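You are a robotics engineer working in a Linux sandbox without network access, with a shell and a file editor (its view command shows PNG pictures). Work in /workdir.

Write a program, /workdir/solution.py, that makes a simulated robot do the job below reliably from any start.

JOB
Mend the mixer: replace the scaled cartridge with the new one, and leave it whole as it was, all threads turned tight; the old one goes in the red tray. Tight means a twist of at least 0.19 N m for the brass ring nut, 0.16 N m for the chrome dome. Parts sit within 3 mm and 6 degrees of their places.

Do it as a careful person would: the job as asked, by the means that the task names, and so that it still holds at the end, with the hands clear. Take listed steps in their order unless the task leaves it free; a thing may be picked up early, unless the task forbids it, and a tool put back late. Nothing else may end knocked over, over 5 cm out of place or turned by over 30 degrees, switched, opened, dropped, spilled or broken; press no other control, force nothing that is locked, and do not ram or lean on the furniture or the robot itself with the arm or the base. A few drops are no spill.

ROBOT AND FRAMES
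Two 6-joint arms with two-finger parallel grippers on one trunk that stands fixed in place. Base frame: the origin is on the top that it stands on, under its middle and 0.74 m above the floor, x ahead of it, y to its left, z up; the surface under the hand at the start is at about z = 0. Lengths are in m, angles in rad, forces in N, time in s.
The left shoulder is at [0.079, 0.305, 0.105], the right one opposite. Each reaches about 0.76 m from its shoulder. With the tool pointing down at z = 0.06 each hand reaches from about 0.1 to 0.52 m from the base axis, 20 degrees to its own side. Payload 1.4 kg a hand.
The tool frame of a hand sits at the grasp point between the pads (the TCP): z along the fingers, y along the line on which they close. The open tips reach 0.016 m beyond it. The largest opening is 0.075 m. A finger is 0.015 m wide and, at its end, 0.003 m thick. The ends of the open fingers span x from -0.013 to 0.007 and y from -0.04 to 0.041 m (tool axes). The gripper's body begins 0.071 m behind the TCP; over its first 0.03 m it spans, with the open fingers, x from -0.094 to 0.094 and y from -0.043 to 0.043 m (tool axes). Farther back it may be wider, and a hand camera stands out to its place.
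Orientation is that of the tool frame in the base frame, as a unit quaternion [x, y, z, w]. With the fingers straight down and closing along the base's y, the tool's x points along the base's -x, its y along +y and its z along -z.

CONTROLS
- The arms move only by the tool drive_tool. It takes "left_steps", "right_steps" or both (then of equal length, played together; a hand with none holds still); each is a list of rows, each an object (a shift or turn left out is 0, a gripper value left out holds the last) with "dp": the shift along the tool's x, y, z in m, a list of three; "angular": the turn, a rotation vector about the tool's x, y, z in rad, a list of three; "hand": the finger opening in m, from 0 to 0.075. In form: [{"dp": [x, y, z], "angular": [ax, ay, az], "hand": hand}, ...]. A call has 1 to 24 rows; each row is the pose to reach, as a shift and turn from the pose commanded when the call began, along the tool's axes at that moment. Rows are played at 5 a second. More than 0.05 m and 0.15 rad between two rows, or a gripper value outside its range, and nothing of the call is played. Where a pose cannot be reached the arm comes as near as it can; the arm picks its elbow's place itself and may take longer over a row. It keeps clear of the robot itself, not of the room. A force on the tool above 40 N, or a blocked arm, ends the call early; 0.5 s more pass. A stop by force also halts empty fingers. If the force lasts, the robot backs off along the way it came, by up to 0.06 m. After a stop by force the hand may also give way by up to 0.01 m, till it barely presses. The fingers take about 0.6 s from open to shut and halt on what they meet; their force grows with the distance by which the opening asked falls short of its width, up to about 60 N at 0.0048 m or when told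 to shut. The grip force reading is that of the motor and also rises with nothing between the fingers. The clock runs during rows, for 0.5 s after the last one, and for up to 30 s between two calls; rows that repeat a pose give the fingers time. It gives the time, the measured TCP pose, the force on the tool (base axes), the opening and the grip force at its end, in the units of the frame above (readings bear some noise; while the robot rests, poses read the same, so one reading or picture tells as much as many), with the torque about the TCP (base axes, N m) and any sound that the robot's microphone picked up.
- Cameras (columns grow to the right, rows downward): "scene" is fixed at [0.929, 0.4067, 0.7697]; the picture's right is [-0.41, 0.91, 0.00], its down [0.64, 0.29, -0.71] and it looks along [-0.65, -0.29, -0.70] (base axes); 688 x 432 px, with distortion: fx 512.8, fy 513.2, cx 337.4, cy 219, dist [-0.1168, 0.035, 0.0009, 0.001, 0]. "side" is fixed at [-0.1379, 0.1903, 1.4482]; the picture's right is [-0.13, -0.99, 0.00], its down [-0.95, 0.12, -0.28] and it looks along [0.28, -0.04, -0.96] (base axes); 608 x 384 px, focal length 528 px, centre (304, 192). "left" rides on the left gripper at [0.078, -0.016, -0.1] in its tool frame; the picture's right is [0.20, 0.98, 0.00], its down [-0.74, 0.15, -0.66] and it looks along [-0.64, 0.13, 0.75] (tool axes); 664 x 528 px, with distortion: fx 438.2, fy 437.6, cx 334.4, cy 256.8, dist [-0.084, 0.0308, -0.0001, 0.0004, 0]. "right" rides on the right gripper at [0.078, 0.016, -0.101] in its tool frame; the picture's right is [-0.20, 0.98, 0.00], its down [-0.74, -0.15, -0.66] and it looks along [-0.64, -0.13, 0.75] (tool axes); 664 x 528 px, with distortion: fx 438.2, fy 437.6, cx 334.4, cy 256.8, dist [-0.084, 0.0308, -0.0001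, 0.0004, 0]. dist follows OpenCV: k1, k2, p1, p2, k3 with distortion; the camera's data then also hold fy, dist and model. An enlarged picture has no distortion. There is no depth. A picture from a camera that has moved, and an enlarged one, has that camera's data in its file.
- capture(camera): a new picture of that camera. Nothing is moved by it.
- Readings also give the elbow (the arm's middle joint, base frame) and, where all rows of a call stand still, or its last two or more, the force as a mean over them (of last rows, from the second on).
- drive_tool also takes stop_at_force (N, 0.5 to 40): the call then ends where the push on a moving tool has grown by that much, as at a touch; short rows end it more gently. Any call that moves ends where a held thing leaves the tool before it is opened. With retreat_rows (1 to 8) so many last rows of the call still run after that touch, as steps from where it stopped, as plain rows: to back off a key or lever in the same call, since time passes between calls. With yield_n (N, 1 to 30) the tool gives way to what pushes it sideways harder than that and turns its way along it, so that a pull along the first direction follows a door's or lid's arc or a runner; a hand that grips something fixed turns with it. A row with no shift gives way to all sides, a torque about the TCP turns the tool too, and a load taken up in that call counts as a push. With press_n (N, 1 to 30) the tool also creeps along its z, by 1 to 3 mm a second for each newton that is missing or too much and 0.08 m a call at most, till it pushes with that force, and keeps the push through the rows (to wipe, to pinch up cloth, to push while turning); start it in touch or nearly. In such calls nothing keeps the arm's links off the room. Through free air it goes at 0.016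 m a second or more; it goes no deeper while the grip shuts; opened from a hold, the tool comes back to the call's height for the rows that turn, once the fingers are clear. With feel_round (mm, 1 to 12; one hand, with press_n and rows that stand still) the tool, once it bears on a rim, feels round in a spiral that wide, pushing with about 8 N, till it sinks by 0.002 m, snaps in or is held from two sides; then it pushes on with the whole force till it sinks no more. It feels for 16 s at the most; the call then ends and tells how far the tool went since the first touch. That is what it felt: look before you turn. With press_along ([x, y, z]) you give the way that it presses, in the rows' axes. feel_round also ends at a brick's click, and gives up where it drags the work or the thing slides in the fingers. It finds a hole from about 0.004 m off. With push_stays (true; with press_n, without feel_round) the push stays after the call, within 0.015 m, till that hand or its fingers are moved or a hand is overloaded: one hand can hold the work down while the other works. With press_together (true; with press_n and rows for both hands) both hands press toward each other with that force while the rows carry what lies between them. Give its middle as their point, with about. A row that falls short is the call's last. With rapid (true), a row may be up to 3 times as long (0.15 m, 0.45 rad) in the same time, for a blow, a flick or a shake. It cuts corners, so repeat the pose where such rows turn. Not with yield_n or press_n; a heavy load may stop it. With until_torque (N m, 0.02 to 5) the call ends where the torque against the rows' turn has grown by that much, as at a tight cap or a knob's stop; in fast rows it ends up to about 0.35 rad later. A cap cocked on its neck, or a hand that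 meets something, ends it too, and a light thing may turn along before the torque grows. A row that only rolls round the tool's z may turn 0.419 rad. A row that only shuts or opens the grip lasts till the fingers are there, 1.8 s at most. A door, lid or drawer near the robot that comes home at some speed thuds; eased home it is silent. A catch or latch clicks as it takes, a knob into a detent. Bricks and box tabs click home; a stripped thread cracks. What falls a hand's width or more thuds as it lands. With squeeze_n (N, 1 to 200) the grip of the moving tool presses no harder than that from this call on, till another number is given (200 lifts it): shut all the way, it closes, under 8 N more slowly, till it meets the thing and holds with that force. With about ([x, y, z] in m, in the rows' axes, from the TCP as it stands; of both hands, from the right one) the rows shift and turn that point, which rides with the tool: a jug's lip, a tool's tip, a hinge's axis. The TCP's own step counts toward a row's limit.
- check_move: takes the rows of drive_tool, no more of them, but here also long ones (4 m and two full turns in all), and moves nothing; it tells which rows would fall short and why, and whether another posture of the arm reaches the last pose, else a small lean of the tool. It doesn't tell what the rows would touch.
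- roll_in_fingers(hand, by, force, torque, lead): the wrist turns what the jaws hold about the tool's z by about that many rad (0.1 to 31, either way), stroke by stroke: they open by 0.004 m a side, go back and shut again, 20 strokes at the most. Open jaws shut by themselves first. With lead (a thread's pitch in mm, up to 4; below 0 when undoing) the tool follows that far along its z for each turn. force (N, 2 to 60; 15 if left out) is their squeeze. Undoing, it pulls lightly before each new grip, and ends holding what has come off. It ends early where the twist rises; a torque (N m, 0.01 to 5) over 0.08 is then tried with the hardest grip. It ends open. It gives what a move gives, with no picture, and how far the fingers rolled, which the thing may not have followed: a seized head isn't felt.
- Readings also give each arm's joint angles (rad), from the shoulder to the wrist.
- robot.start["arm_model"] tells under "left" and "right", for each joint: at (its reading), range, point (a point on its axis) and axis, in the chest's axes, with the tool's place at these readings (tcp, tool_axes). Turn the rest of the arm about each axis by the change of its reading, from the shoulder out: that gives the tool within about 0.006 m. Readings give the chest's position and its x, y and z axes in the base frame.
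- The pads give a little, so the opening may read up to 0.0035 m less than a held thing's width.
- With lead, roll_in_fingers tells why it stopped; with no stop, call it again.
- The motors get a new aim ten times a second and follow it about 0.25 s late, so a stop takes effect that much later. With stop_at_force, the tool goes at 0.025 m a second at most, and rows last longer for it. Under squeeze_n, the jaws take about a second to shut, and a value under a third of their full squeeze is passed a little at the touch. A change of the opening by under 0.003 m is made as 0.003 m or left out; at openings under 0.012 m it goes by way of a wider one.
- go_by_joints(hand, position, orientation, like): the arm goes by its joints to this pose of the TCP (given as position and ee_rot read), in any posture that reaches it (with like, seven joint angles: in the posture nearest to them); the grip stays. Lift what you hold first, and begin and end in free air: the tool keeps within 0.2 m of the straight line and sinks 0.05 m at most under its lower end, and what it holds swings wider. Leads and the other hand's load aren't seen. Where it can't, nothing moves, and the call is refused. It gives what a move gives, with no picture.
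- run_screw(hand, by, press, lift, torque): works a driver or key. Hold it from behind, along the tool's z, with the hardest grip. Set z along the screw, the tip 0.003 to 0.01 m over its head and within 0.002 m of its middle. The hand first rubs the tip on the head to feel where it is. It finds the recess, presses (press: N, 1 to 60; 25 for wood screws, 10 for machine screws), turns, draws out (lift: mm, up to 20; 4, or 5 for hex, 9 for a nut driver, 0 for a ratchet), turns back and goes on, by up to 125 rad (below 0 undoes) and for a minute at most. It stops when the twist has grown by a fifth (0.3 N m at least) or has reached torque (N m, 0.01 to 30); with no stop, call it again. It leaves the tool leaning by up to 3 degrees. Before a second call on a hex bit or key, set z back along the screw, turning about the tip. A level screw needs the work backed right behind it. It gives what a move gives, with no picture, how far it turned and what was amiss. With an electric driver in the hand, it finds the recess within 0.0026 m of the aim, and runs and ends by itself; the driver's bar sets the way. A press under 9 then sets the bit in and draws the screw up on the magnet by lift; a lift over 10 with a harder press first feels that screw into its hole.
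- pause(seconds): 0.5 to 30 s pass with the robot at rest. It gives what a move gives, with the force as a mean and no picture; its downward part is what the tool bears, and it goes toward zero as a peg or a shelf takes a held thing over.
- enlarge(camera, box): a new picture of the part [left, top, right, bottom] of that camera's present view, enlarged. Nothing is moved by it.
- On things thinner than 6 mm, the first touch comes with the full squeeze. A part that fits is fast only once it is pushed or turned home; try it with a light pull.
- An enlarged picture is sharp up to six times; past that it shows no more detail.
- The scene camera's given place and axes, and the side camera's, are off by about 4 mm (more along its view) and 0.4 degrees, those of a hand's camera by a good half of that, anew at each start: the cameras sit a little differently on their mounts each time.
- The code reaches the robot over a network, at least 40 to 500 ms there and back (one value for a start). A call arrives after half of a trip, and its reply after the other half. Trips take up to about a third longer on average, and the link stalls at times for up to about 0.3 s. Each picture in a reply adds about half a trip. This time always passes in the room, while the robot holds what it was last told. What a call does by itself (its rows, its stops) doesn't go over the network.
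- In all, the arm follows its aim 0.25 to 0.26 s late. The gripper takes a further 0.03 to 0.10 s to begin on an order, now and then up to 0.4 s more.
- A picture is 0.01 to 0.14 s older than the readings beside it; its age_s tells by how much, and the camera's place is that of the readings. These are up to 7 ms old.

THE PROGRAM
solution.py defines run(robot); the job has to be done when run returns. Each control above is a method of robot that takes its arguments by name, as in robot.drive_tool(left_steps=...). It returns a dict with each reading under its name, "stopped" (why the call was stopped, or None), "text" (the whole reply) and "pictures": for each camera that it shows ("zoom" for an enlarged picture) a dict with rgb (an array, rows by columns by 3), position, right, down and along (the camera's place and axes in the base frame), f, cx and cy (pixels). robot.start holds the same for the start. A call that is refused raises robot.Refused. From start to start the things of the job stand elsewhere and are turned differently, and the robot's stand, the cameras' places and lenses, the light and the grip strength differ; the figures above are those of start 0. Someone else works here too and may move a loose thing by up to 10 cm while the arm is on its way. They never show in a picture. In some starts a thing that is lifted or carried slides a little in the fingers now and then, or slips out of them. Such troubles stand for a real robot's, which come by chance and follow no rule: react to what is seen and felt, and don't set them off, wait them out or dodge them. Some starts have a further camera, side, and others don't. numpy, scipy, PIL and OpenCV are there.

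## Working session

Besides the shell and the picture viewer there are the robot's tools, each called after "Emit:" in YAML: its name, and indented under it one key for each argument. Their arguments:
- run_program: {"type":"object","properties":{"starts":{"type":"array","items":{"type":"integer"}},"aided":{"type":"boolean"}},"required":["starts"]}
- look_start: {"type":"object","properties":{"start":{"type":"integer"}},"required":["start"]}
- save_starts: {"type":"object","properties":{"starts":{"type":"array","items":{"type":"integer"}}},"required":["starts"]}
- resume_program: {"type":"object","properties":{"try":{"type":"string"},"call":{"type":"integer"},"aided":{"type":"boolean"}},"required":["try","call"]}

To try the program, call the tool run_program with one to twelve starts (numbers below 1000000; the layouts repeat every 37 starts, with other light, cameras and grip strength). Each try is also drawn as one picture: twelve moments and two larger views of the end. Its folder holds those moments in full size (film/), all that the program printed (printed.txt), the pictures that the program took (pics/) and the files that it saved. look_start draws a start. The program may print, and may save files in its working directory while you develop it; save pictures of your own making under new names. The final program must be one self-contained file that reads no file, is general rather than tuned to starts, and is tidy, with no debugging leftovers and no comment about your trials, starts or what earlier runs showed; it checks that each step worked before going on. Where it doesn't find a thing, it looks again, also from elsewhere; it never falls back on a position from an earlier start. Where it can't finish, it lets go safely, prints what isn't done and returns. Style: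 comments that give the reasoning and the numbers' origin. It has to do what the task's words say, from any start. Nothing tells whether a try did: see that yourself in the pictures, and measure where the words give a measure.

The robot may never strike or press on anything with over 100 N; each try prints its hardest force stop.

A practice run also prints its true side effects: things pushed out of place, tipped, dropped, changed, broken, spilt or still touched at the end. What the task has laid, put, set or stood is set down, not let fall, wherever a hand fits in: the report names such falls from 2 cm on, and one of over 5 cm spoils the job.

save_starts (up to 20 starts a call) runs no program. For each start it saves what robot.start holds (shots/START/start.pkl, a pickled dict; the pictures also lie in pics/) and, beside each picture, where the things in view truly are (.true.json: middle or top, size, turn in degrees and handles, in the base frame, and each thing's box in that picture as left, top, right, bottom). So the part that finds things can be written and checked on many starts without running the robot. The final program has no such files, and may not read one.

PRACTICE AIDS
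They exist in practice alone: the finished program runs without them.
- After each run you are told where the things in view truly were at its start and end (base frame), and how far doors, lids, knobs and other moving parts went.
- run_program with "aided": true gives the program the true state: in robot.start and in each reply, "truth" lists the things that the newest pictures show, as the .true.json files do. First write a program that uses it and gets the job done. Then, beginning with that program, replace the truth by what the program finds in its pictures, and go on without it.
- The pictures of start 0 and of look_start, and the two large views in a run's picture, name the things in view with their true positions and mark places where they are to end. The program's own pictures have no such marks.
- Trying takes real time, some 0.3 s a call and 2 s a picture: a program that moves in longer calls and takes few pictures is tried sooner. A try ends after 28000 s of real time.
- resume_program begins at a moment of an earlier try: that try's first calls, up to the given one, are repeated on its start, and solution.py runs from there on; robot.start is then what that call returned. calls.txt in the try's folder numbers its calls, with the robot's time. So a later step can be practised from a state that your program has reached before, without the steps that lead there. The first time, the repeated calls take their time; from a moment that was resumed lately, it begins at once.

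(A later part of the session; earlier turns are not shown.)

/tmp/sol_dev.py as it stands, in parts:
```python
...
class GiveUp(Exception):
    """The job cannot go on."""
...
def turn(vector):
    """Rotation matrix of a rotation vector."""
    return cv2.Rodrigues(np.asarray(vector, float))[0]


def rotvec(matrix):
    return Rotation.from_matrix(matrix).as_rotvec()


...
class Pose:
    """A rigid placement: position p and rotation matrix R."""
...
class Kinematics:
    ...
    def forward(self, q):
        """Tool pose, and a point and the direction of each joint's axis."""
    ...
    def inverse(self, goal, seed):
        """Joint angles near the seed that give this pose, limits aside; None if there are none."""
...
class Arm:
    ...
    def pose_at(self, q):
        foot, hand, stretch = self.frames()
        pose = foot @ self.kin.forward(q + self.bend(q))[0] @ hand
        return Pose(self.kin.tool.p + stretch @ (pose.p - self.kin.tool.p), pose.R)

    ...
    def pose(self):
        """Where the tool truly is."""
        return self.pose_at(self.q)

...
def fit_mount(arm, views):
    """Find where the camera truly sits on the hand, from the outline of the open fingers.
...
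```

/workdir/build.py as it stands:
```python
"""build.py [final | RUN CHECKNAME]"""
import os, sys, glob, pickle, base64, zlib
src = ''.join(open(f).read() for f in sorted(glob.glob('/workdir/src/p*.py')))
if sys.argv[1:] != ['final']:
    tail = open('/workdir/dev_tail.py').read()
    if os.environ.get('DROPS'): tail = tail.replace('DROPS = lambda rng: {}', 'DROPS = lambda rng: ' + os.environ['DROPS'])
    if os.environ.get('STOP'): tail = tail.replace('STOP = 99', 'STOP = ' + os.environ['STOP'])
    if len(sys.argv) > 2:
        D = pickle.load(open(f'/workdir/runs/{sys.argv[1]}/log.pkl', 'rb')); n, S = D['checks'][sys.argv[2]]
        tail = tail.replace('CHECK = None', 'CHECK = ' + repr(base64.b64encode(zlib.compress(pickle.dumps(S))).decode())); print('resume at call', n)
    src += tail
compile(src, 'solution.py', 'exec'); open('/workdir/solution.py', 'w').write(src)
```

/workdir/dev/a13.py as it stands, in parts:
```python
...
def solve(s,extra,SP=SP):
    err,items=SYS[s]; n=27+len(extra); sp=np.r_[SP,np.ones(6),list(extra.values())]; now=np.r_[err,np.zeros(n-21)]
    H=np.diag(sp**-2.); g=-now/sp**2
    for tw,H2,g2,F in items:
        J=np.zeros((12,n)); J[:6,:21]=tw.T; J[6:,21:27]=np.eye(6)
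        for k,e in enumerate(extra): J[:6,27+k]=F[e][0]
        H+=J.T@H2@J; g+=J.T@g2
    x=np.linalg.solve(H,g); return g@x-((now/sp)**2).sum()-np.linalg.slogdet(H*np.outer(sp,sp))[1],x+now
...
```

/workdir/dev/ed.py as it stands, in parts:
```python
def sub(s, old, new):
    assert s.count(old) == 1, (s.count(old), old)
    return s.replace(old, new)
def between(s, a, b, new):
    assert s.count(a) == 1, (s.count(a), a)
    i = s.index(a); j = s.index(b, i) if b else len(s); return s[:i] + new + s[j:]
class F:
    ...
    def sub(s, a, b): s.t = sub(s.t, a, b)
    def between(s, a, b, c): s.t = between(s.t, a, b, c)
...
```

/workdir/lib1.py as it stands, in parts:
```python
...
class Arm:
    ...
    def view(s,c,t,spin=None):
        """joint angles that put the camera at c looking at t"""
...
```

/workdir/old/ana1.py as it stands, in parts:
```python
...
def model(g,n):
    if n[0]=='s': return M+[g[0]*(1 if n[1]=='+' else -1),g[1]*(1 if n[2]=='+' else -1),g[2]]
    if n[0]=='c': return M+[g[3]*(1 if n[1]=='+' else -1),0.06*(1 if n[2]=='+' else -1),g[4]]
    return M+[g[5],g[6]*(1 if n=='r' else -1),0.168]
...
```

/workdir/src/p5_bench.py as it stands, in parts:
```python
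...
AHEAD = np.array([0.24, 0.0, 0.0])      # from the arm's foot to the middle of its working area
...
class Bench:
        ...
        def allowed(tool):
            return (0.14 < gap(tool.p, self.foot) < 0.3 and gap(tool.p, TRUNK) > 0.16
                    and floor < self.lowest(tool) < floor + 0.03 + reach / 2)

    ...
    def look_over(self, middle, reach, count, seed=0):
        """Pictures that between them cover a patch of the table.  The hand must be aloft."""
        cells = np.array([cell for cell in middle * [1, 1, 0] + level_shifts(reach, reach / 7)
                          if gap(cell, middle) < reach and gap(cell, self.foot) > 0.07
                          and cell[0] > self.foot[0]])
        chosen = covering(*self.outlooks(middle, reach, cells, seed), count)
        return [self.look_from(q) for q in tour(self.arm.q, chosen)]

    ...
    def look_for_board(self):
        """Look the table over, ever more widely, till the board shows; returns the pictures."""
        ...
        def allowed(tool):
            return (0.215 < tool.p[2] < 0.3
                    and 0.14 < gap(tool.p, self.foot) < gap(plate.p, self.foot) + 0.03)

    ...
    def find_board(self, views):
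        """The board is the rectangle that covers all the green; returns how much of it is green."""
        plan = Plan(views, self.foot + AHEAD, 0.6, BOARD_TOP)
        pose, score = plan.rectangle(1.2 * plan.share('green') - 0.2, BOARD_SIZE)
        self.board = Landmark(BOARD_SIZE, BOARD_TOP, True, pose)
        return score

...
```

```bash
cd /workdir/dev; cat > e61.py <<'E'
from ed import F
with F('p1') as f:
    f.sub('''class Kinematics:
''','''def jacobian(pose, points, axes):
    """How the tool shifts and turns with each joint, one joint a column."""
    return np.r_[np.cross(axes, pose.p - points).T, axes.T]


class Kinematics:
''')
    f.sub('''            jacobian = np.r_[np.cross(axes, pose.p - points).T, axes.T]
            step = np.linalg.solve(jacobian.T @ jacobian + 1e-6 * np.eye(6), jacobian.T @ error)
            q += step * min(1.0, 0.5 / np.abs(step).max())
        return None
''','''            rates = jacobian(pose, points, axes)
            step = np.linalg.solve(rates.T @ rates + 1e-6 * np.eye(6), rates.T @ error)
            q += step * min(1.0, 0.5 / np.abs(step).max())
        return None

    def track(self, goal, seed):
        """The same for a pose that the seed nearly gives; the seed will do if the search strays."""
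        q = self.inverse(goal, seed)
        return seed if q is None or np.abs(q - seed).max() > 0.3 else q

    def agility(self, q):
        """About 1 in a working posture, and 0 in a singular one: with the wrist over the foot."""
        return np.linalg.det(jacobian(*self.forward(q))) / self.full_agility
''')
    f.sub('''        self.tool = chest @ Pose(model['tcp'], turn(rotvec(np.array(model['tool_axes']).T)))
''','''        self.tool = chest @ Pose(model['tcp'], turn(rotvec(np.array(model['tool_axes']).T)))
        self.full_agility = np.linalg.det(jacobian(self.tool, self.points, self.axes))
''')
    f.sub('''        q = self.kin.inverse(read, angles)
        self.read, self.q = read, angles if q is None else q
''','''        self.read, self.q = read, self.kin.track(read, angles)
''')
    f.sub("return self.pose_at(self.kin.inverse(self.aim, self.q))","return self.pose_at(self.kin.track(self.aim, self.q))")
    f.sub("start = self.kin.inverse(self.aim, self.q)","start = self.kin.track(self.aim, self.q)")
with F('p2') as f:
    f.sub("        if allowed(view.tool):\n","        if allowed(view.tool) and arm.kin.agility(q) > 0.15:    # below, the joints have to whirl\n")
with F('p5') as f:
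    f.between('''    def look_for_board(self):''','''    def look_at_plate''','''    def look_for_board(self):
        """Look the table over, ever more widely, till the board shows; returns the pictures.

        With the mixer and the tray on it, the board scores 0.65 when all of it is in view.
        """
        views, middle = [], self.foot + AHEAD
        for seed in range(3):
            views += self.look_over(middle, 0.3 + 0.05 * seed, 4, seed)
            fit_mount(self.arm, views)
            score = self.find_board(views)
            if score > 0.5:
                break
            if score > 0.15:
                middle = self.board.pose.p
        if score < 0.3:
            raise GiveUp('the green board is not to be seen')
        return views

''')
E
python e61.py; cat ed.py; sed -n '/def look_for_board/,/def look_at_plate/p' ../src/p5_bench.py; cat ../dev_tail.py | head -120
```

```text
def sub(s, old, new):
    assert s.count(old) == 1, (s.count(old), old)
    return s.replace(old, new)
def between(s, a, b, new):
    assert s.count(a) == 1, (s.count(a), a)
    i = s.index(a); j = s.index(b, i) if b else len(s); return s[:i] + new + s[j:]
class F:
    def __init__(s, name):
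        import glob; s.path = glob.glob(f'/workdir/src/{name}*.py')[0] if not name.endswith('.py') else '/workdir/' + name
    def __enter__(s): s.t = open(s.path).read(); return s
    def sub(s, a, b): s.t = sub(s.t, a, b)
    def between(s, a, b, c): s.t = between(s.t, a, b, c)
    def __exit__(s, e, *a):
        if e is None: open(s.path, 'w').write(s.t)
    def look_for_board(self):
        """Look the table over, ever more widely, till the board shows; returns the pictures.

        With the mixer and the tray on it, the board scores 0.65 when all of it is in view.
        """
        views, middle = [], self.foot + AHEAD
        for seed in range(3):
            views += self.look_over(middle, 0.3 + 0.05 * seed, 4, seed)
            fit_mount(self.arm, views)
            score = self.find_board(views)
            if score > 0.5:
                break
            if score > 0.15:
                middle = self.board.pose.p
        if score < 0.3:
            raise GiveUp('the green board is not to be seen')
        return views

    def look_at_plate(self, plate):


# ======== development harness
import sys, pickle, time, base64, zlib, traceback
np.set_printoptions(precision=1, suppress=True, linewidth=220)
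VIEWS, EVENTS, CHECKS, NOTES, JOB = [], [], {}, [], None
NAMES = dict(lever='tap lever', dome='chrome dome', nut='nut', old='scaled', new='new cartridge', mixer='basin mixer', tray='red tray')
def say(*a):
    NOTES.append(f'[{P.n:3d}] ' + ' '.join(str(x) for x in a))
class Proxy:
    def __init__(s, robot):
        s.robot, s.start, s.Refused, s.n, s.truth, s.last, s.was = robot, robot.start, robot.Refused, 0, {}, None, None
    def __getattr__(s, name):
        def call(**kw):
            r = getattr(s.robot, name)(**kw); s.n += 1; s.last = r
            s.now = {}
            for t in r.get('truth') or []:
                for k, v in NAMES.items():
                    if v in t['name'] and 'leaflet' not in t['name'] and 'centre' in t:
                        o = s.truth.get(k); s.truth[k] = s.now[k] = t; d = o and np.array(t['centre']) - o['centre']
                        if o and JOB and np.linalg.norm(d) > 0.012 and getattr(JOB, k) is not JOB.held and getattr(JOB, k) not in JOB.mounted and k != s.was: say('  MOVED', k, d * 1e3, tell(k), 'hand', JOB.arm.pose.p * 1e3)
            s.was = JOB and key_of(JOB, JOB.held)
            odd = [l for l in r.get('text', '').split('\n') if l.startswith(('heard', 'stop', 'left hand')) and not l.startswith('stops so')]
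            if odd or r.get('stopped'): say('   !', *[o[:110] for o in odd or [r.get('stopped')]])
            return r
        return call
def plain(p): return None if p is None else (p.p.copy(), p.R.copy())
def unplain(p): return None if p is None else Pose(*p)
KEYS = 'lever dome nut old new mixer tray'.split()
def key_of(job, t): return t and next((k for k in KEYS if getattr(job, k) is t), None)
_F = [None]
def FIRST(job):
    if _F[0] is None and job.first_sight is not None: _F[0] = np.round(job.first_sight * 100).astype(np.int16)
    return _F[0]
def state(job):
    a = job.arm
    return dict(errors=a.errors.copy(), mount=plain(a.mount), given=plain(a.given_mount), white=a.white, aim=plain(a.aim), poses={k: plain(getattr(job, k).pose) for k in KEYS},
                mounted=[key_of(job, t) for t in job.mounted], held=key_of(job, job.held), lost=job.lost and key_of(job, job.lost), grip=plain(job.grip), board=plain(job.board.pose) if job.board else None,
                keyed={k: getattr(job, k).keyed for k in KEYS[:5]}, held_width=job.held_width, done=[0] * (8 - len(job.steps)), first=FIRST(job), q=a.q, width=a.width)
def restore(job, S):
    a = job.arm
    a.errors, a.mount, a.given_mount, a.white, a.aim = S['errors'].copy(), unplain(S['mount']), unplain(S['given']), S['white'], unplain(S['aim'])
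    for k in KEYS: getattr(job, k).pose = unplain(S['poses'][k])
    for k, v in S['keyed'].items(): getattr(job, k).keyed = v
    job.mounted = [getattr(job, k) for k in S['mounted']]; job.held = S['held'] and getattr(job, S['held']); job.grip = unplain(S['grip']); job.lost = S.get('lost') and getattr(job, S['lost'])
    job.board = S['board'] and Landmark(BOARD_SIZE, BOARD_TOP, True, unplain(S['board'])); job.held_width = S['held_width']; job.steps = job.steps[len(S['done']):]
    a.q, a.width = S['q'], S['width']; job.first_sight = None if S.get('first') is None else S['first'] / 100
def true_axis(k, T=None):
    t = (T or P.truth).get(k)
    if not t: return None
    c = np.array(t['centre']); c[2] = t['foot_top_z'][0]
    if k in ('lever', 'mixer'): c = c - (0.036 if k == 'lever' else 0.018) * heading(math.radians(t['yaw']))
    return c, t['yaw'], t['tilt']
def tell(k):
    a, m = true_axis(k), true_axis('mixer')
    if not a or not m: return '-'
    return f"true {k}{'' if k in P.now else '(old)'} d={(a[0] - m[0] * [1, 1, 0]) * 1e3} yaw={wrap(a[1] - m[1], 360):.0f} tilt={a[2]}"
def mine(job, k, pose=None):
    t = getattr(job, k); pose = pose or (job.arm.pose @ job.grip.inv() if t is job.held else t.pose)
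    if pose is None or job.mixer.pose is None: return '-'
    m = true_axis('mixer'); rot = turn((math.radians(m[1]) - job.mixer.pose.yaw) * UP) if m else np.eye(3)
    return f"mine d={rot @ (pose.p - job.mixer.pose.p * [1, 1, 0]) * 1e3} yaw={math.degrees(wrap(pose.yaw - job.mixer.pose.yaw)):.0f} tilt={math.degrees(pose.tilt):.0f}"
SHARES = []
def hook(cls, name, before=None, after=None):
    old = getattr(cls, name)
    def new(self, *a, **kw):
        token = before(self, *a, **kw) if before else None
        r = old(self, *a, **kw)
        if after: after(self, r, token, *a, **kw)
        return r
    setattr(cls, name, new)
def install():
    global refine
    old_refine = refine
    def logged_refine(*a, **kw):
        r = old_refine(*a, **kw); SHARES.append(round(float(r[1]), 2)); return r
    refine = logged_refine
    def after_look(arm, view, *a, **kw):
        pic = next(iter(P.last['pictures'].values())); pic = {k: v for k, v in pic.items() if k != 'rgb'}
        pic['png'] = cv2.imencode('.png', np.ascontiguousarray(view.rgb))[1].tobytes()
        view.index = len(VIEWS); VIEWS.append(dict(pic=pic, q=arm.q, width=arm.width, truth=P.last.get('truth'), call=P.n, tag=''))
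    hook(Arm, 'look', after=after_look)
    def logger(name):
        def before(job, *a, **kw):
            SHARES.clear(); return state(job), time.process_time()
        def after(job, r, token, *a, **kw):
            views = [v for x in a for v in (x if isinstance(x, list) else [x]) if isinstance(v, View)]
            k = next((key_of(job, x) for x in a if isinstance(x, Thing)), None) or (key_of(job, job.held) if name == 'measure_held' else None)
            EVENTS.append(dict(name=name, part=k, before=token[0], after=state(job), views=[v.index for v in views], tools=[plain(v.tool) for v in views], result=(r[0], plain(r[1])) if name == 'recognise' else r, truth=dict(P.now), call=P.n,
                               args=[x for x in a if isinstance(x, (float, str, np.ndarray))]))
            if name == 'measure_mixer':
                d = job.mixer.pose.p - token[0]['poses']['mixer'][0]; more = f'moved {d * 1e3} z={job.mixer.pose.p[2] * 1e3:.1f}'
            elif name == 'recognise':
                more = (mine(job, k, r[1]) if r[1] else '') + ' | ' + tell(k); r = float(r[0]); SHARES.clear()
            elif name == 'places':
                more = ' ; '.join(mine(job, k, Pose(p)).split(' yaw')[0][5:] for p in r[:3]) + ' | ' + tell(k); r = len(r)
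            else: more = f'{mine(job, k)} | {tell(k)}' if k else ''
            say(f'  e{len(EVENTS) - 1} {name}', k or '', f'v{views[-1].index}' if views else '', np.round(r, 2) if isinstance(r, float) else r, SHARES, more)
        return before, after
    for name in LOGGED: hook(Job, name, *logger(name))
    def before_press(arm, goal, *a, **kw):
        k = key_of(JOB, JOB.held)
        return f'{mine(JOB, k)} | {tell(k)}' if k else ''
    def after_press(arm, r, token, *a, **kw):
        k = key_of(JOB, JOB.held)
        say(f'  press from {token} -> short {r * 1e3:.1f} lag {(arm.pose.p[2] - arm.goal.p[2]) * 1e3:.1f} F={P.last.get('left_ft_force', [0] * 3)[2]} w={arm.width * 1e3:.1f}', tell(k) if k else '')
    hook(Arm, 'press', before_press, after_press)
    hook(Job, 'close_on', after=lambda job, r, t, part, *a: say(f'  closed w={job.arm.width * 1e3:.1f}', tell(key_of(job, part))))
    hook(Job, 'twist', after=lambda job, r, t, part, *a: say(f'  twist {r:.2f}', tell(key_of(job, part))))
    hook(Job, 'pick', lambda job, part, tool: say('  pick', key_of(job, part), 'pad', (part.pose.inv() @ tool)(PAD) * 1e3, 'z', (part.pose.inv() @ tool).R[:, 2] * 10, f'access {job.access(tool, part):.2f}'))
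    hook(Job, 'read_key', after=lambda job, r, t, part: say('  key', r, mine(job, 'new'), tell('new')))
    hook(Job, 'drag_upright', lambda job: say(f'  drag slant {slant(job.grip):.2f}', job.grip.R[1, 1] > 0), lambda job, r, t: say('  dragged', r, mine(job, 'lever'), tell('lever')))
    hook(Job, 'comes_free', after=lambda job, r, t: say('  free', r))
    def before_step(job, step, part=None):
        if part is None: return
        if 8 - len(job.steps) >= STOP: raise GiveUp('stop')
        CHECKS[f'{step.__name__}_{key_of(job, part)}'] = (P.n, state(job)); say('==', step.__name__, part.name, f't={P.last.get("t") if P.last else 0} cpu={time.process_time():.0f}')
    hook(Job, 'persist', before_step)
    hook(Job, 'recover', lambda job: say('  RECOVER', LAST[-1:], f'w={job.arm.width * 1e3:.1f} z={job.arm.pose.p[2] * 1e3:.0f}', tell(key_of(job, job.held))))
    def mishap_init(e, text): LAST.append(text); e.args = (text,)
```

```bash
cd /workdir; python build.py; awk 'length>105' src/*.py | head
```

```text
(no output)
```

Emit:
run_program:
  starts: [161,172,173,174,175,176,177,178,179,180,181,182]
  aided: true

```text
start 161: the program ran to its end; ended at 965 s after 647 calls; force stops 0; side effects: none; picture: runs/045_start161/film.png
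truly, at the start (base frame, m): new cartridge middle [0.237, 0.396, 0.047], turned 41.0 degrees; chrome dome middle [0.335, 0.195, 0.126], turned -180.0 degrees; tap lever middle [0.299, 0.195, 0.152], turned -180.0 degrees; scrap top [0.36, 0.345, 0.014], turned -90.0 degrees; red tray middle [0.36, 0.345, 0.023], turned -90.0 degrees; basin mixer middle [0.317, 0.195, 0.064], turned -180.0 degrees; basin mixer leaflet middle [0.593, -0.21, 0.133], turned -94.0 degrees; tap board middle [0.32, 0.12, 0.005], turned -90.0 degrees; yellow t-shirt middle [0.49, 0.532, 0.022], its own corners (two of the hem, then the upper outer ends) [[0.513, 0.481, 0.003], [0.484, 0.536, 0.002], [0.552, 0.564, 0.001], [0.375, 0.488, 0.002]], the middle of its top edge [0.455, 0.577, 0.002], 22% lying open
truly, at the end (base frame, m): new cartridge middle [0.336, 0.193, 0.113], turned -180.0 degrees; chrome dome middle [0.335, 0.194, 0.126], turned 20.0 degrees; tap lever middle [0.299, 0.194, 0.152], turned -179.0 degrees; scaled cartridge middle [0.357, 0.341, 0.051], turned -166.0 degrees; scrap top [0.36, 0.345, 0.014], turned -90.0 degrees; basin mixer middle [0.317, 0.194, 0.064], turned 180.0 degrees; tap board middle [0.32, 0.12, 0.005], turned -90.0 degrees; basin mixer leaflet middle [0.593, -0.21, 0.133], turned -94.0 degrees; red tray middle [0.36, 0.345, 0.023], turned -90.0 degrees; yellow t-shirt middle [0.49, 0.532, 0.022], its own corners (two of the hem, then the upper outer ends) [[0.513, 0.481, 0.003], [0.484, 0.536, 0.002], [0.552, 0.564, 0.001], [0.375, 0.488, 0.002]], the middle of its top edge [0.455, 0.577, 0.002], 22% lying open
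Trying again, because a move ended early: stopped in row 5 (left hand): the held thing left the tool; the commanded pose is now the measured one.
The mixer is mended.
calls 647 views 61 real 1295 cpu 47

start 172: the program ran to its end; ended at 700 s after 426 calls; force stops 0; side effects: none; picture: runs/045_start172/film.png
truly, at the start (base frame, m): new cartridge middle [0.241, 0.385, 0.047], turned -142.0 degrees; chrome dome middle [0.335, 0.195, 0.126], turned -180.0 degrees; tap lever middle [0.299, 0.195, 0.152], turned -180.0 degrees; scrap top [0.36, 0.345, 0.014], turned -90.0 degrees; red tray middle [0.36, 0.345, 0.023], turned -90.0 degrees; basin mixer middle [0.317, 0.195, 0.064], turned -180.0 degrees; basin mixer leaflet middle [0.6, -0.221, 0.133], turned -91.0 degrees; tap board middle [0.32, 0.12, 0.005], turned -90.0 degrees; yellow t-shirt middle [0.49, 0.532, 0.022], its own corners (two of the hem, then the upper outer ends) [[0.513, 0.481, 0.003], [0.484, 0.536, 0.002], [0.552, 0.564, 0.001], [0.375, 0.488, 0.002]], the middle of its top edge [0.455, 0.577, 0.002], 22% lying open
truly, at the end (base frame, m): new cartridge middle [0.336, 0.194, 0.113], turned 180.0 degrees; chrome dome middle [0.335, 0.195, 0.126], turned 13.0 degrees; tap lever middle [0.299, 0.194, 0.152], turned -179.0 degrees; scaled cartridge middle [0.359, 0.344, 0.051], turned -165.0 degrees; scrap top [0.36, 0.345, 0.014], turned -90.0 degrees; basin mixer middle [0.317, 0.195, 0.064], turned 180.0 degrees; tap board middle [0.32, 0.12, 0.005], turned -90.0 degrees; basin mixer leaflet middle [0.6, -0.221, 0.133], turned -91.0 degrees; red tray middle [0.36, 0.345, 0.023], turned -90.0 degrees; yellow t-shirt middle [0.49, 0.532, 0.022],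 its own corners (two of the hem, then the upper outer ends) [[0.513, 0.481, 0.003], [0.484, 0.536, 0.002], [0.552, 0.564, 0.001], [0.375, 0.488, 0.002]], the middle of its top edge [0.455, 0.577, 0.002], 22% lying open
The mixer is mended.
calls 426 views 40 real 1021 cpu 27

start 173: the program ran to its end; ended at 804 s after 458 calls; force stops 0; side effects: none; picture: runs/045_start173/film.png
truly, at the start (base frame, m): new cartridge middle [0.237, 0.37, 0.047], turned -108.0 degrees; chrome dome middle [0.335, 0.195, 0.126], turned -180.0 degrees; tap lever middle [0.299, 0.195, 0.152], turned -180.0 degrees; scrap top [0.36, 0.345, 0.014], turned -90.0 degrees; red tray middle [0.36, 0.345, 0.023], turned -90.0 degrees; basin mixer middle [0.317, 0.195, 0.064], turned -180.0 degrees; basin mixer leaflet middle [0.59, -0.202, 0.133], turned -86.0 degrees; tap board middle [0.32, 0.12, 0.005], turned -90.0 degrees; yellow t-shirt middle [0.49, 0.532, 0.022], its own corners (two of the hem, then the upper outer ends) [[0.513, 0.481, 0.003], [0.484, 0.536, 0.002], [0.552, 0.564, 0.001], [0.375, 0.488, 0.002]], the middle of its top edge [0.455, 0.577, 0.002], 22% lying open
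truly, at the end (base frame, m): new cartridge middle [0.335, 0.194, 0.113], turned 180.0 degrees; chrome dome middle [0.335, 0.195, 0.126], turned 20.0 degrees; tap lever middle [0.299, 0.195, 0.152], turned -179.0 degrees; scaled cartridge middle [0.359, 0.342, 0.051], turned -165.0 degrees; scrap top [0.36, 0.345, 0.014], turned -90.0 degrees; basin mixer middle [0.317, 0.195, 0.064], turned 180.0 degrees; tap board middle [0.32, 0.12, 0.005], turned -90.0 degrees; basin mixer leaflet middle [0.59, -0.202, 0.133], turned -86.0 degrees; red tray middle [0.36, 0.345, 0.023], turned -90.0 degrees; yellow t-shirt middle [0.49, 0.532, 0.022], its own corners (two of the hem, then the upper outer ends) [[0.513, 0.481, 0.003], [0.484, 0.536, 0.002], [0.552, 0.564, 0.001], [0.375, 0.488, 0.002]], the middle of its top edge [0.455, 0.577, 0.002], 22% lying open
The mixer is mended.
calls 458 views 49 real 1125 cpu 34

start 174: the program ran to its end; ended at 855 s after 461 calls; force stops 0; side effects: none; picture: runs/045_start174/film.png
truly, at the start (base frame, m): new cartridge middle [0.197, 0.438, 0.047], turned -175.0 degrees; chrome dome middle [0.382, 0.247, 0.126], turned 161.0 degrees; tap lever middle [0.348, 0.259, 0.152], turned 161.0 degrees; scrap top [0.36, 0.445, 0.014], turned -90.0 degrees; red tray middle [0.36, 0.445, 0.023], turned -90.0 degrees; basin mixer middle [0.365, 0.253, 0.064], turned 161.0 degrees; tap board middle [0.32, 0.22, 0.005], turned -90.0 degrees; basin mixer leaflet middle [0.585, -0.151, 0.133], turned -88.0 degrees; yellow t-shirt middle [0.49, 0.632, 0.022], its own corners (two of the hem, then the upper outer ends) [[0.513, 0.581, 0.003], [0.484, 0.636, 0.002], [0.552, 0.664, 0.001], [0.375, 0.588, 0.002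]], the middle of its top edge [0.455, 0.677, 0.002], 22% lying open; iron middle [0.741, -0.52, 0.196], turned -90.0 degrees
truly, at the end (base frame, m): new cartridge middle [0.383, 0.246, 0.113], turned 161.0 degrees; brass ring nut middle [0.383, 0.247, 0.121], turned -7.0 degrees; chrome dome middle [0.383, 0.247, 0.126], turned -1.0 degrees; tap lever middle [0.348, 0.258, 0.152], turned 162.0 degrees; scaled cartridge middle [0.361, 0.444, 0.051], turned -150.0 degrees; scrap top [0.361, 0.445, 0.014], turned -90.0 degrees; basin mixer middle [0.366, 0.253, 0.064], turned 161.0 degrees; tap board middle [0.321, 0.22, 0.005], turned -90.0 degrees; basin mixer leaflet middle [0.585, -0.151, 0.133], turned -88.0 degrees; red tray middle [0.361, 0.445, 0.023], turned -90.0 degrees; iron middle [0.741, -0.52, 0.196], turned -90.0 degrees; yellow t-shirt middle [0.49, 0.632, 0.022], its own corners (two of the hem, then the upper outer ends) [[0.513, 0.581, 0.003], [0.484, 0.636, 0.002], [0.552, 0.664, 0.001], [0.375, 0.588, 0.002]], the middle of its top edge [0.455, 0.677, 0.002], 22% lying open
Trying again, because a move ended early: stopped in row 5 (left hand): the held thing left the tool; the commanded pose is now the measured one.
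The mixer is mended.
calls 461 views 48 real 1161 cpu 32

start 175: the program ran to its end; ended at 845 s after 482 calls; force stops 0; side effects: none; picture: runs/045_start175/film.png
truly, at the start (base frame, m): new cartridge middle [0.237, 0.296, 0.047], turned -59.0 degrees; chrome dome middle [0.335, 0.195, 0.126], turned -180.0 degrees; tap lever middle [0.299, 0.195, 0.152], turned -180.0 degrees; scrap top [0.36, 0.345, 0.014], turned -90.0 degrees; red tray middle [0.36, 0.345, 0.023], turned -90.0 degrees; basin mixer middle [0.317, 0.195, 0.064], turned -180.0 degrees; basin mixer leaflet middle [0.566, -0.267, 0.133], turned -90.0 degrees; tap board middle [0.32, 0.12, 0.005], turned -90.0 degrees; yellow t-shirt middle [0.49, 0.532, 0.022], its own corners (two of the hem, then the upper outer ends) [[0.513, 0.481, 0.003], [0.484, 0.536, 0.002], [0.552, 0.564, 0.001], [0.375, 0.488, 0.002]], the middle of its top edge [0.455, 0.577, 0.002], 22% lying open; fuse box board middle [0.363, 0.23, -0.193], turned -90.0 degrees; fuse box cover middle [0.308, 0.52, -0.17], turned -90.0 degrees
truly, at the end (base frame, m): new cartridge middle [0.335, 0.194, 0.113], turned -180.0 degrees; chrome dome middle [0.335, 0.195, 0.126], turned 17.0 degrees; tap lever middle [0.299, 0.194, 0.152], turned -179.0 degrees; scaled cartridge middle [0.358, 0.343, 0.051], turned -166.0 degrees; scrap top [0.36, 0.345, 0.014], turned -90.0 degrees; basin mixer middle [0.317, 0.195, 0.064], turned 180.0 degrees; basin mixer leaflet middle [0.566, -0.267, 0.133], turned -90.0 degrees; tap board middle [0.32, 0.12, 0.005], turned -90.0 degrees; red tray middle [0.36, 0.345, 0.023], turned -90.0 degrees; fuse box board middle [0.363, 0.23, -0.193], turned -90.0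 degrees; yellow t-shirt middle [0.49, 0.532, 0.022], its own corners (two of the hem, then the upper outer ends) [[0.513, 0.481, 0.003], [0.484, 0.536, 0.002], [0.552, 0.564, 0.001], [0.375, 0.488, 0.002]], the middle of its top edge [0.455, 0.577, 0.002], 22% lying open
The mixer is mended.
calls 482 views 48 real 1178 cpu 32

start 176: the program ran to its end; ended at 698 s after 427 calls; force stops 0; side effects: none; picture: runs/045_start176/film.png
truly, at the start (base frame, m): new cartridge middle [0.236, 0.478, 0.047], turned 165.0 degrees; chrome dome middle [0.382, 0.247, 0.126], turned 161.0 degrees; tap lever middle [0.348, 0.259, 0.152], turned 161.0 degrees; scrap top [0.36, 0.445, 0.014], turned -90.0 degrees; red tray middle [0.36, 0.445, 0.023], turned -90.0 degrees; basin mixer middle [0.365, 0.253, 0.064], turned 161.0 degrees; tap board middle [0.32, 0.22, 0.005], turned -90.0 degrees; basin mixer leaflet middle [0.61, -0.114, 0.133], turned -90.0 degrees; yellow t-shirt middle [0.49, 0.632, 0.022], its own corners (two of the hem, then the upper outer ends) [[0.513, 0.581, 0.003], [0.484, 0.636, 0.002], [0.552, 0.664, 0.001], [0.375, 0.588, 0.002]], the middle of its top edge [0.455, 0.677, 0.002], 22% lying open
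truly, at the end (base frame, m): new cartridge middle [0.383, 0.246, 0.113], turned 162.0 degrees; chrome dome middle [0.383, 0.247, 0.126], turned 4.0 degrees; tap lever middle [0.348, 0.258, 0.152], turned 162.0 degrees; scaled cartridge middle [0.36, 0.443, 0.051], turned -149.0 degrees; scrap top [0.361, 0.445, 0.014], turned -90.0 degrees; basin mixer middle [0.366, 0.253, 0.064], turned 161.0 degrees; tap board middle [0.321, 0.22, 0.005], turned -90.0 degrees; red tray middle [0.361, 0.445, 0.023], turned -90.0 degrees; basin mixer leaflet middle [0.61, -0.114, 0.133], turned -90.0 degrees; yellow t-shirt middle [0.49, 0.632, 0.022], its own corners (two of the hem, then the upper outer ends) [[0.513, 0.581, 0.003], [0.484, 0.636, 0.002], [0.552, 0.664, 0.001], [0.375, 0.588, 0.002]], the middle of its top edge [0.455, 0.677, 0.002], 22% lying open
truly, parts that move: iron heat dial turns from 0 (shut) to 270 (open) degrees: 0 at the start, 0 to 0 on the way, 0 at the end
The mixer is mended.
calls 427 views 42 real 1047 cpu 27

start 177: the program ran to its end; ended at 802 s after 442 calls; force stops 0; side effects: none; picture: runs/045_start177/film.png
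truly, at the start (base frame, m): new cartridge middle [0.204, 0.352, 0.047], turned -84.0 degrees; chrome dome middle [0.335, 0.195, 0.126], turned -180.0 degrees; tap lever middle [0.299, 0.195, 0.152], turned -180.0 degrees; scrap top [0.36, 0.345, 0.014], turned -90.0 degrees; red tray middle [0.36, 0.345, 0.023], turned -90.0 degrees; basin mixer middle [0.317, 0.195, 0.064], turned -180.0 degrees; tap board middle [0.32, 0.12, 0.005], turned -90.0 degrees; basin mixer leaflet middle [0.59, -0.128, 0.133], turned -93.0 degrees; yellow t-shirt middle [0.49, 0.532, 0.022], its own corners (two of the hem, then the upper outer ends) [[0.513, 0.481, 0.003], [0.484, 0.536, 0.002], [0.552, 0.564, 0.001], [0.375, 0.488, 0.002]], the middle of its top edge [0.455, 0.577, 0.002], 22% lying open
truly, at the end (base frame, m): new cartridge middle [0.335, 0.194, 0.113], turned 180.0 degrees; chrome dome middle [0.335, 0.195, 0.126], turned 162.0 degrees; tap lever middle [0.299, 0.194, 0.152], turned -179.0 degrees; scaled cartridge middle [0.361, 0.343, 0.051], turned -165.0 degrees; scrap top [0.36, 0.345, 0.014], turned -90.0 degrees; basin mixer middle [0.317, 0.195, 0.064], turned 180.0 degrees; tap board middle [0.32, 0.12, 0.005], turned -90.0 degrees; basin mixer leaflet middle [0.59, -0.128, 0.133], turned -93.0 degrees; red tray middle [0.36, 0.345, 0.023], turned -90.0 degrees; yellow t-shirt middle [0.49, 0.532, 0.022], its own corners (two of the hem, then the upper outer ends) [[0.513, 0.481, 0.003], [0.484, 0.536, 0.002], [0.552, 0.564, 0.001], [0.375, 0.488, 0.002]], the middle of its top edge [0.455, 0.577, 0.002], 22% lying open
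The mixer is mended.
calls 442 views 42 real 1124 cpu 27

start 178: the program ran to its end; ended at 1006 s after 562 calls; force stops 0; side effects: none; picture: runs/045_start178/film.png
truly, at the start (base frame, m): new cartridge middle [0.14, 0.385, 0.016], turned 87.0 degrees; chrome dome middle [0.382, 0.247, 0.126], turned 161.0 degrees; tap lever middle [0.348, 0.259, 0.152], turned 161.0 degrees; scrap top [0.36, 0.445, 0.014], turned -90.0 degrees; red tray middle [0.36, 0.445, 0.023], turned -90.0 degrees; basin mixer middle [0.365, 0.253, 0.064], turned 161.0 degrees; tap board middle [0.32, 0.22, 0.005], turned -90.0 degrees; basin mixer leaflet middle [0.596, -0.061, 0.133], turned -91.0 degrees; yellow t-shirt middle [0.49, 0.632, 0.022], its own corners (two of the hem, then the upper outer ends) [[0.513, 0.581, 0.003], [0.484, 0.636, 0.002], [0.552, 0.664, 0.001], [0.375, 0.588, 0.002]], the middle of its top edge [0.455, 0.677, 0.002], 22% lying open; iron middle [0.741, -0.52, 0.196], turned -90.0 degrees; iron heat dial middle [0.742, -0.535, 0.199], turned to 0.0 degrees (shut 0.0, open 270.0)
truly, at the end (base frame, m): new cartridge middle [0.383, 0.246, 0.113], turned 161.0 degrees; chrome dome middle [0.382, 0.247, 0.126], turned -3.0 degrees; tap lever middle [0.348, 0.259, 0.152], turned 162.0 degrees; scaled cartridge middle [0.36, 0.444, 0.051], turned -150.0 degrees; scrap top [0.361, 0.445, 0.014], turned -90.0 degrees; basin mixer middle [0.365, 0.253, 0.064], turned 161.0 degrees; tap board middle [0.32, 0.22, 0.005], turned -90.0 degrees; red tray middle [0.361, 0.445, 0.023], turned -90.0 degrees; basin mixer leaflet middle [0.596, -0.061, 0.133], turned -91.0 degrees; iron middle [0.741, -0.52, 0.196], turned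 -90.0 degrees; iron heat dial middle [0.742, -0.535, 0.199], turned to 0.0 degrees (shut 0.0, open 270.0)
truly, parts that move: iron heat dial turns from 0 (shut) to 270 (open) degrees: 0 at the start, 0 to 0 on the way, 0 at the end
The mixer is mended.
calls 562 views 48 real 1330 cpu 32

start 179: the program ran to its end; ended at 749 s after 447 calls; force stops 0; side effects: none; picture: runs/045_start179/film.png
truly, at the start (base frame, m): new cartridge middle [0.231, 0.39, 0.047], turned 131.0 degrees; chrome dome middle [0.335, 0.195, 0.126], turned -180.0 degrees; tap lever middle [0.299, 0.195, 0.152], turned -180.0 degrees; scrap top [0.36, 0.345, 0.014], turned -90.0 degrees; red tray middle [0.36, 0.345, 0.023], turned -90.0 degrees; basin mixer middle [0.317, 0.195, 0.064], turned -180.0 degrees; basin mixer leaflet middle [0.577, -0.25, 0.133], turned -88.0 degrees; tap board middle [0.32, 0.12, 0.005], turned -90.0 degrees; yellow t-shirt middle [0.49, 0.532, 0.022], its own corners (two of the hem, then the upper outer ends) [[0.513, 0.481, 0.003], [0.484, 0.536, 0.002], [0.552, 0.564, 0.001], [0.375, 0.488, 0.002]], the middle of its top edge [0.455, 0.577, 0.002], 22% lying open
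truly, at the end (base frame, m): new cartridge middle [0.335, 0.194, 0.113], turned -180.0 degrees; chrome dome middle [0.335, 0.195, 0.126], turned 14.0 degrees; tap lever middle [0.299, 0.194, 0.152], turned -179.0 degrees; scaled cartridge middle [0.359, 0.342, 0.051], turned -180.0 degrees; scrap top [0.36, 0.345, 0.014], turned -90.0 degrees; basin mixer middle [0.317, 0.195, 0.064], turned 180.0 degrees; basin mixer leaflet middle [0.577, -0.25, 0.133], turned -88.0 degrees; tap board middle [0.32, 0.12, 0.005], turned -90.0 degrees; red tray middle [0.36, 0.345, 0.023], turned -90.0 degrees; yellow t-shirt middle [0.49, 0.532, 0.022], its own corners (two of the hem, then the upper outer ends) [[0.513, 0.481, 0.003], [0.484, 0.536, 0.002], [0.552, 0.564, 0.001], [0.375, 0.488, 0.002]], the middle of its top edge [0.455, 0.577, 0.002], 22% lying open
The mixer is mended.
calls 447 views 46 real 1064 cpu 31

start 180: the program ran to its end; ended at 889 s after 490 calls; force stops 0; side effects: none; picture: runs/045_start180/film.png
truly, at the start (base frame, m): new cartridge middle [0.237, 0.298, 0.047], turned -31.0 degrees; chrome dome middle [0.335, 0.195, 0.126], turned -180.0 degrees; tap lever middle [0.299, 0.195, 0.152], turned -180.0 degrees; scrap top [0.27, 0.422, 0.014], turned 82.0 degrees; basin mixer middle [0.317, 0.195, 0.064], turned -180.0 degrees; basin mixer leaflet middle [0.573, -0.201, 0.133], turned -88.0 degrees; red tray middle [0.27, 0.423, 0.022], turned 82.0 degrees; tap board middle [0.32, 0.12, 0.005], turned -90.0 degrees; yellow t-shirt middle [0.49, 0.532, 0.022], its own corners (two of the hem, then the upper outer ends) [[0.513, 0.481, 0.003], [0.484, 0.536, 0.002], [0.552, 0.564, 0.001], [0.375, 0.488,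 0.002]], the middle of its top edge [0.455, 0.577, 0.002], 22% lying open
truly, at the end (base frame, m): new cartridge middle [0.335, 0.193, 0.113], turned -180.0 degrees; chrome dome middle [0.335, 0.195, 0.126], turned -174.0 degrees; tap lever middle [0.299, 0.194, 0.152], turned -179.0 degrees; scaled cartridge middle [0.271, 0.427, 0.05], turned -150.0 degrees; scrap top [0.271, 0.424, 0.013], turned 82.0 degrees; basin mixer middle [0.317, 0.195, 0.064], turned 180.0 degrees; basin mixer leaflet middle [0.573, -0.201, 0.133], turned -88.0 degrees; tap board middle [0.32, 0.12, 0.005], turned -90.0 degrees; red tray middle [0.271, 0.425, 0.022], turned 82.0 degrees; yellow t-shirt middle [0.49, 0.532, 0.022], its own corners (two of the hem, then the upper outer ends) [[0.513, 0.481, 0.003], [0.484, 0.536, 0.002], [0.552, 0.564, 0.001], [0.375, 0.488, 0.002]], the middle of its top edge [0.455, 0.577, 0.002], 22% lying open
The mixer is mended.
calls 490 views 57 real 1234 cpu 46

start 181: the program ran to its end; ended at 739 s after 464 calls; force stops 0; side effects: none; picture: runs/045_start181/film.png
truly, at the start (base frame, m): new cartridge middle [0.246, 0.363, 0.047], turned 26.0 degrees; chrome dome middle [0.335, 0.195, 0.126], turned -180.0 degrees; tap lever middle [0.299, 0.195, 0.152], turned -180.0 degrees; scrap top [0.353, 0.323, 0.014], turned 178.0 degrees; red tray middle [0.353, 0.323, 0.023], turned 178.0 degrees; basin mixer middle [0.317, 0.195, 0.064], turned -180.0 degrees; basin mixer leaflet middle [0.578, -0.178, 0.133], turned -90.0 degrees; tap board middle [0.32, 0.12, 0.005], turned -90.0 degrees; yellow t-shirt middle [0.49, 0.532, 0.022], its own corners (two of the hem, then the upper outer ends) [[0.513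, 0.481, 0.003], [0.484, 0.536, 0.002], [0.552, 0.564, 0.001], [0.375, 0.488, 0.002]], the middle of its top edge [0.455, 0.577, 0.002], 22% lying open
truly, at the end (base frame, m): new cartridge middle [0.335, 0.193, 0.113], turned -180.0 degrees; chrome dome middle [0.335, 0.194, 0.126], turned 166.0 degrees; tap lever middle [0.299, 0.194, 0.152], turned -179.0 degrees; scaled cartridge middle [0.351, 0.321, 0.051], turned 180.0 degrees; scrap top [0.353, 0.323, 0.014], turned 178.0 degrees; basin mixer middle [0.317, 0.194, 0.064], turned 180.0 degrees; tap board middle [0.32, 0.12, 0.005], turned -90.0 degrees; basin mixer leaflet middle [0.578, -0.178, 0.133], turned -90.0 degrees; red tray middle [0.353, 0.323, 0.023], turned 178.0 degrees; yellow t-shirt middle [0.49, 0.532, 0.022], its own corners (two of the hem, then the upper outer ends) [[0.513, 0.481, 0.003], [0.484, 0.536, 0.002], [0.552, 0.564, 0.001], [0.375, 0.488, 0.002]], the middle of its top edge [0.455, 0.577, 0.002], 22% lying open
The mixer is mended.
calls 464 views 44 real 1053 cpu 31

start 182: the program ran to its end; ended at 730 s after 467 calls; force stops 0; side effects: none; picture: runs/045_start182/film.png
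truly, at the start (base frame, m): new cartridge middle [0.24, 0.398, 0.047], turned 65.0 degrees; chrome dome middle [0.335, 0.195, 0.126], turned -180.0 degrees; tap lever middle [0.299, 0.195, 0.152], turned -180.0 degrees; scrap top [0.36, 0.345, 0.014], turned -90.0 degrees; red tray middle [0.36, 0.345, 0.023], turned -90.0 degrees; basin mixer middle [0.317, 0.195, 0.064], turned -180.0 degrees; basin mixer leaflet middle [0.589, -0.207, 0.133], turned -91.0 degrees; tap board middle [0.32, 0.12, 0.005], turned -90.0 degrees; yellow t-shirt middle [0.49, 0.532, 0.022], its own corners (two of the hem, then the upper outer ends) [[0.513, 0.481, 0.003], [0.484, 0.536, 0.002], [0.552, 0.564, 0.001], [0.375, 0.488, 0.002]], the middle of its top edge [0.455, 0.577, 0.002], 22% lying open
truly, at the end (base frame, m): new cartridge middle [0.335, 0.194, 0.113], turned -180.0 degrees; chrome dome middle [0.335, 0.195, 0.126], turned 15.0 degrees; tap lever middle [0.299, 0.196, 0.152], turned 179.0 degrees; scaled cartridge middle [0.363, 0.344, 0.051], turned -166.0 degrees; scrap top [0.36, 0.345, 0.014], turned -90.0 degrees; basin mixer middle [0.317, 0.195, 0.064], turned 180.0 degrees; tap board middle [0.32, 0.12, 0.005], turned -90.0 degrees; basin mixer leaflet middle [0.589, -0.207, 0.133], turned -91.0 degrees; red tray middle [0.36, 0.345, 0.023], turned -90.0 degrees; yellow t-shirt middle [0.49, 0.532, 0.022], its own corners (two of the hem, then the upper outer ends) [[0.513, 0.481, 0.003], [0.484, 0.536, 0.002], [0.552, 0.564, 0.001], [0.375, 0.488, 0.002]], the middle of its top edge [0.455, 0.577, 0.002], 22% lying open
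The mixer is mended.
calls 467 views 41 real 1044 cpu 29
```

```bash
cd /workdir; cat dev/show.sh; grep -c "" runs/045_start*/notes.txt; grep -E "RECOVER|EXC|MOVED|twist|==" runs/045_start161/notes.txt | cut -c1-200; echo; grep -hE "twist" runs/045_start*/notes.txt | awk '{print $3,$4}' | sed 's/twist //; s/true//' | tr '\n' ' '
```

```text
#!/bin/bash
# show.sh RUN from to
awk -v a=${2:-0} -v b=${3:-9999} '{n=$0; sub(/^\[ */,"",n); n=n+0; if($0 !~ /^\[/ || (n>=a && n<=b)) print}' /workdir/runs/$1/notes.txt | grep -v "measure_held.* True\|twist\|free True\|is_clear.* True\|flank\|measure_mixer.* True\|would fall short\|torque grew" | sed 's/true [a-z]* d=/T/g; s/mine d=/M/g; s/a move ended early: stopped in//; s/(left hand): the held thing left the tool; the commanded pose is now the measured one/slip/; s/  */ /g; s/yaw=/y/g; s/tilt=/t/g' | cut -c1-${4:-170}
runs/045_start161/notes.txt:152
runs/045_start172/notes.txt:95
runs/045_start173/notes.txt:100
runs/045_start174/notes.txt:103
runs/045_start175/notes.txt:106
runs/045_start176/notes.txt:99
runs/045_start177/notes.txt:99
runs/045_start178/notes.txt:127
runs/045_start179/notes.txt:99
runs/045_start180/notes.txt:105
runs/045_start181/notes.txt:101
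runs/045_start182/notes.txt:100
[ 52] == remove lever t=None cpu=20
[ 73] == remove chrome dome t=119.9 cpu=21
[111] == remove ring nut t=191.2 cpu=22
[155]   RECOVER ['a move ended early: stopped in row 5 (left hand): the held thing left the tool; the commanded pose is now the measured one'] w=0.0 z=84 true nut d=[-106. -248.   10.] yaw=144 tilt=0
[199] == remove scaled cartridge t=367.0 cpu=31
[222] == fit new cartridge t=None cpu=32
[466] == fit ring nut t=669.2 cpu=44
[543]   twist 0.57 true nut d=[  0.   0. 112.] yaw=-172 tilt=0
[545] == fit chrome dome t=814.0 cpu=45
[599]   twist 0.34 true dome d=[  0.   0. 118.] yaw=-160 tilt=0
[601] == fit lever t=907.5 cpu=46

0.57  0.34  0.37  0.41  0.39  0.34  0.41  0.51  0.53  0.48  0.37  0.37  0.38  0.37  0.52  0.34  0.40  0.49  0.42  0.34  0.39  0.58  0.39  0.37  
```

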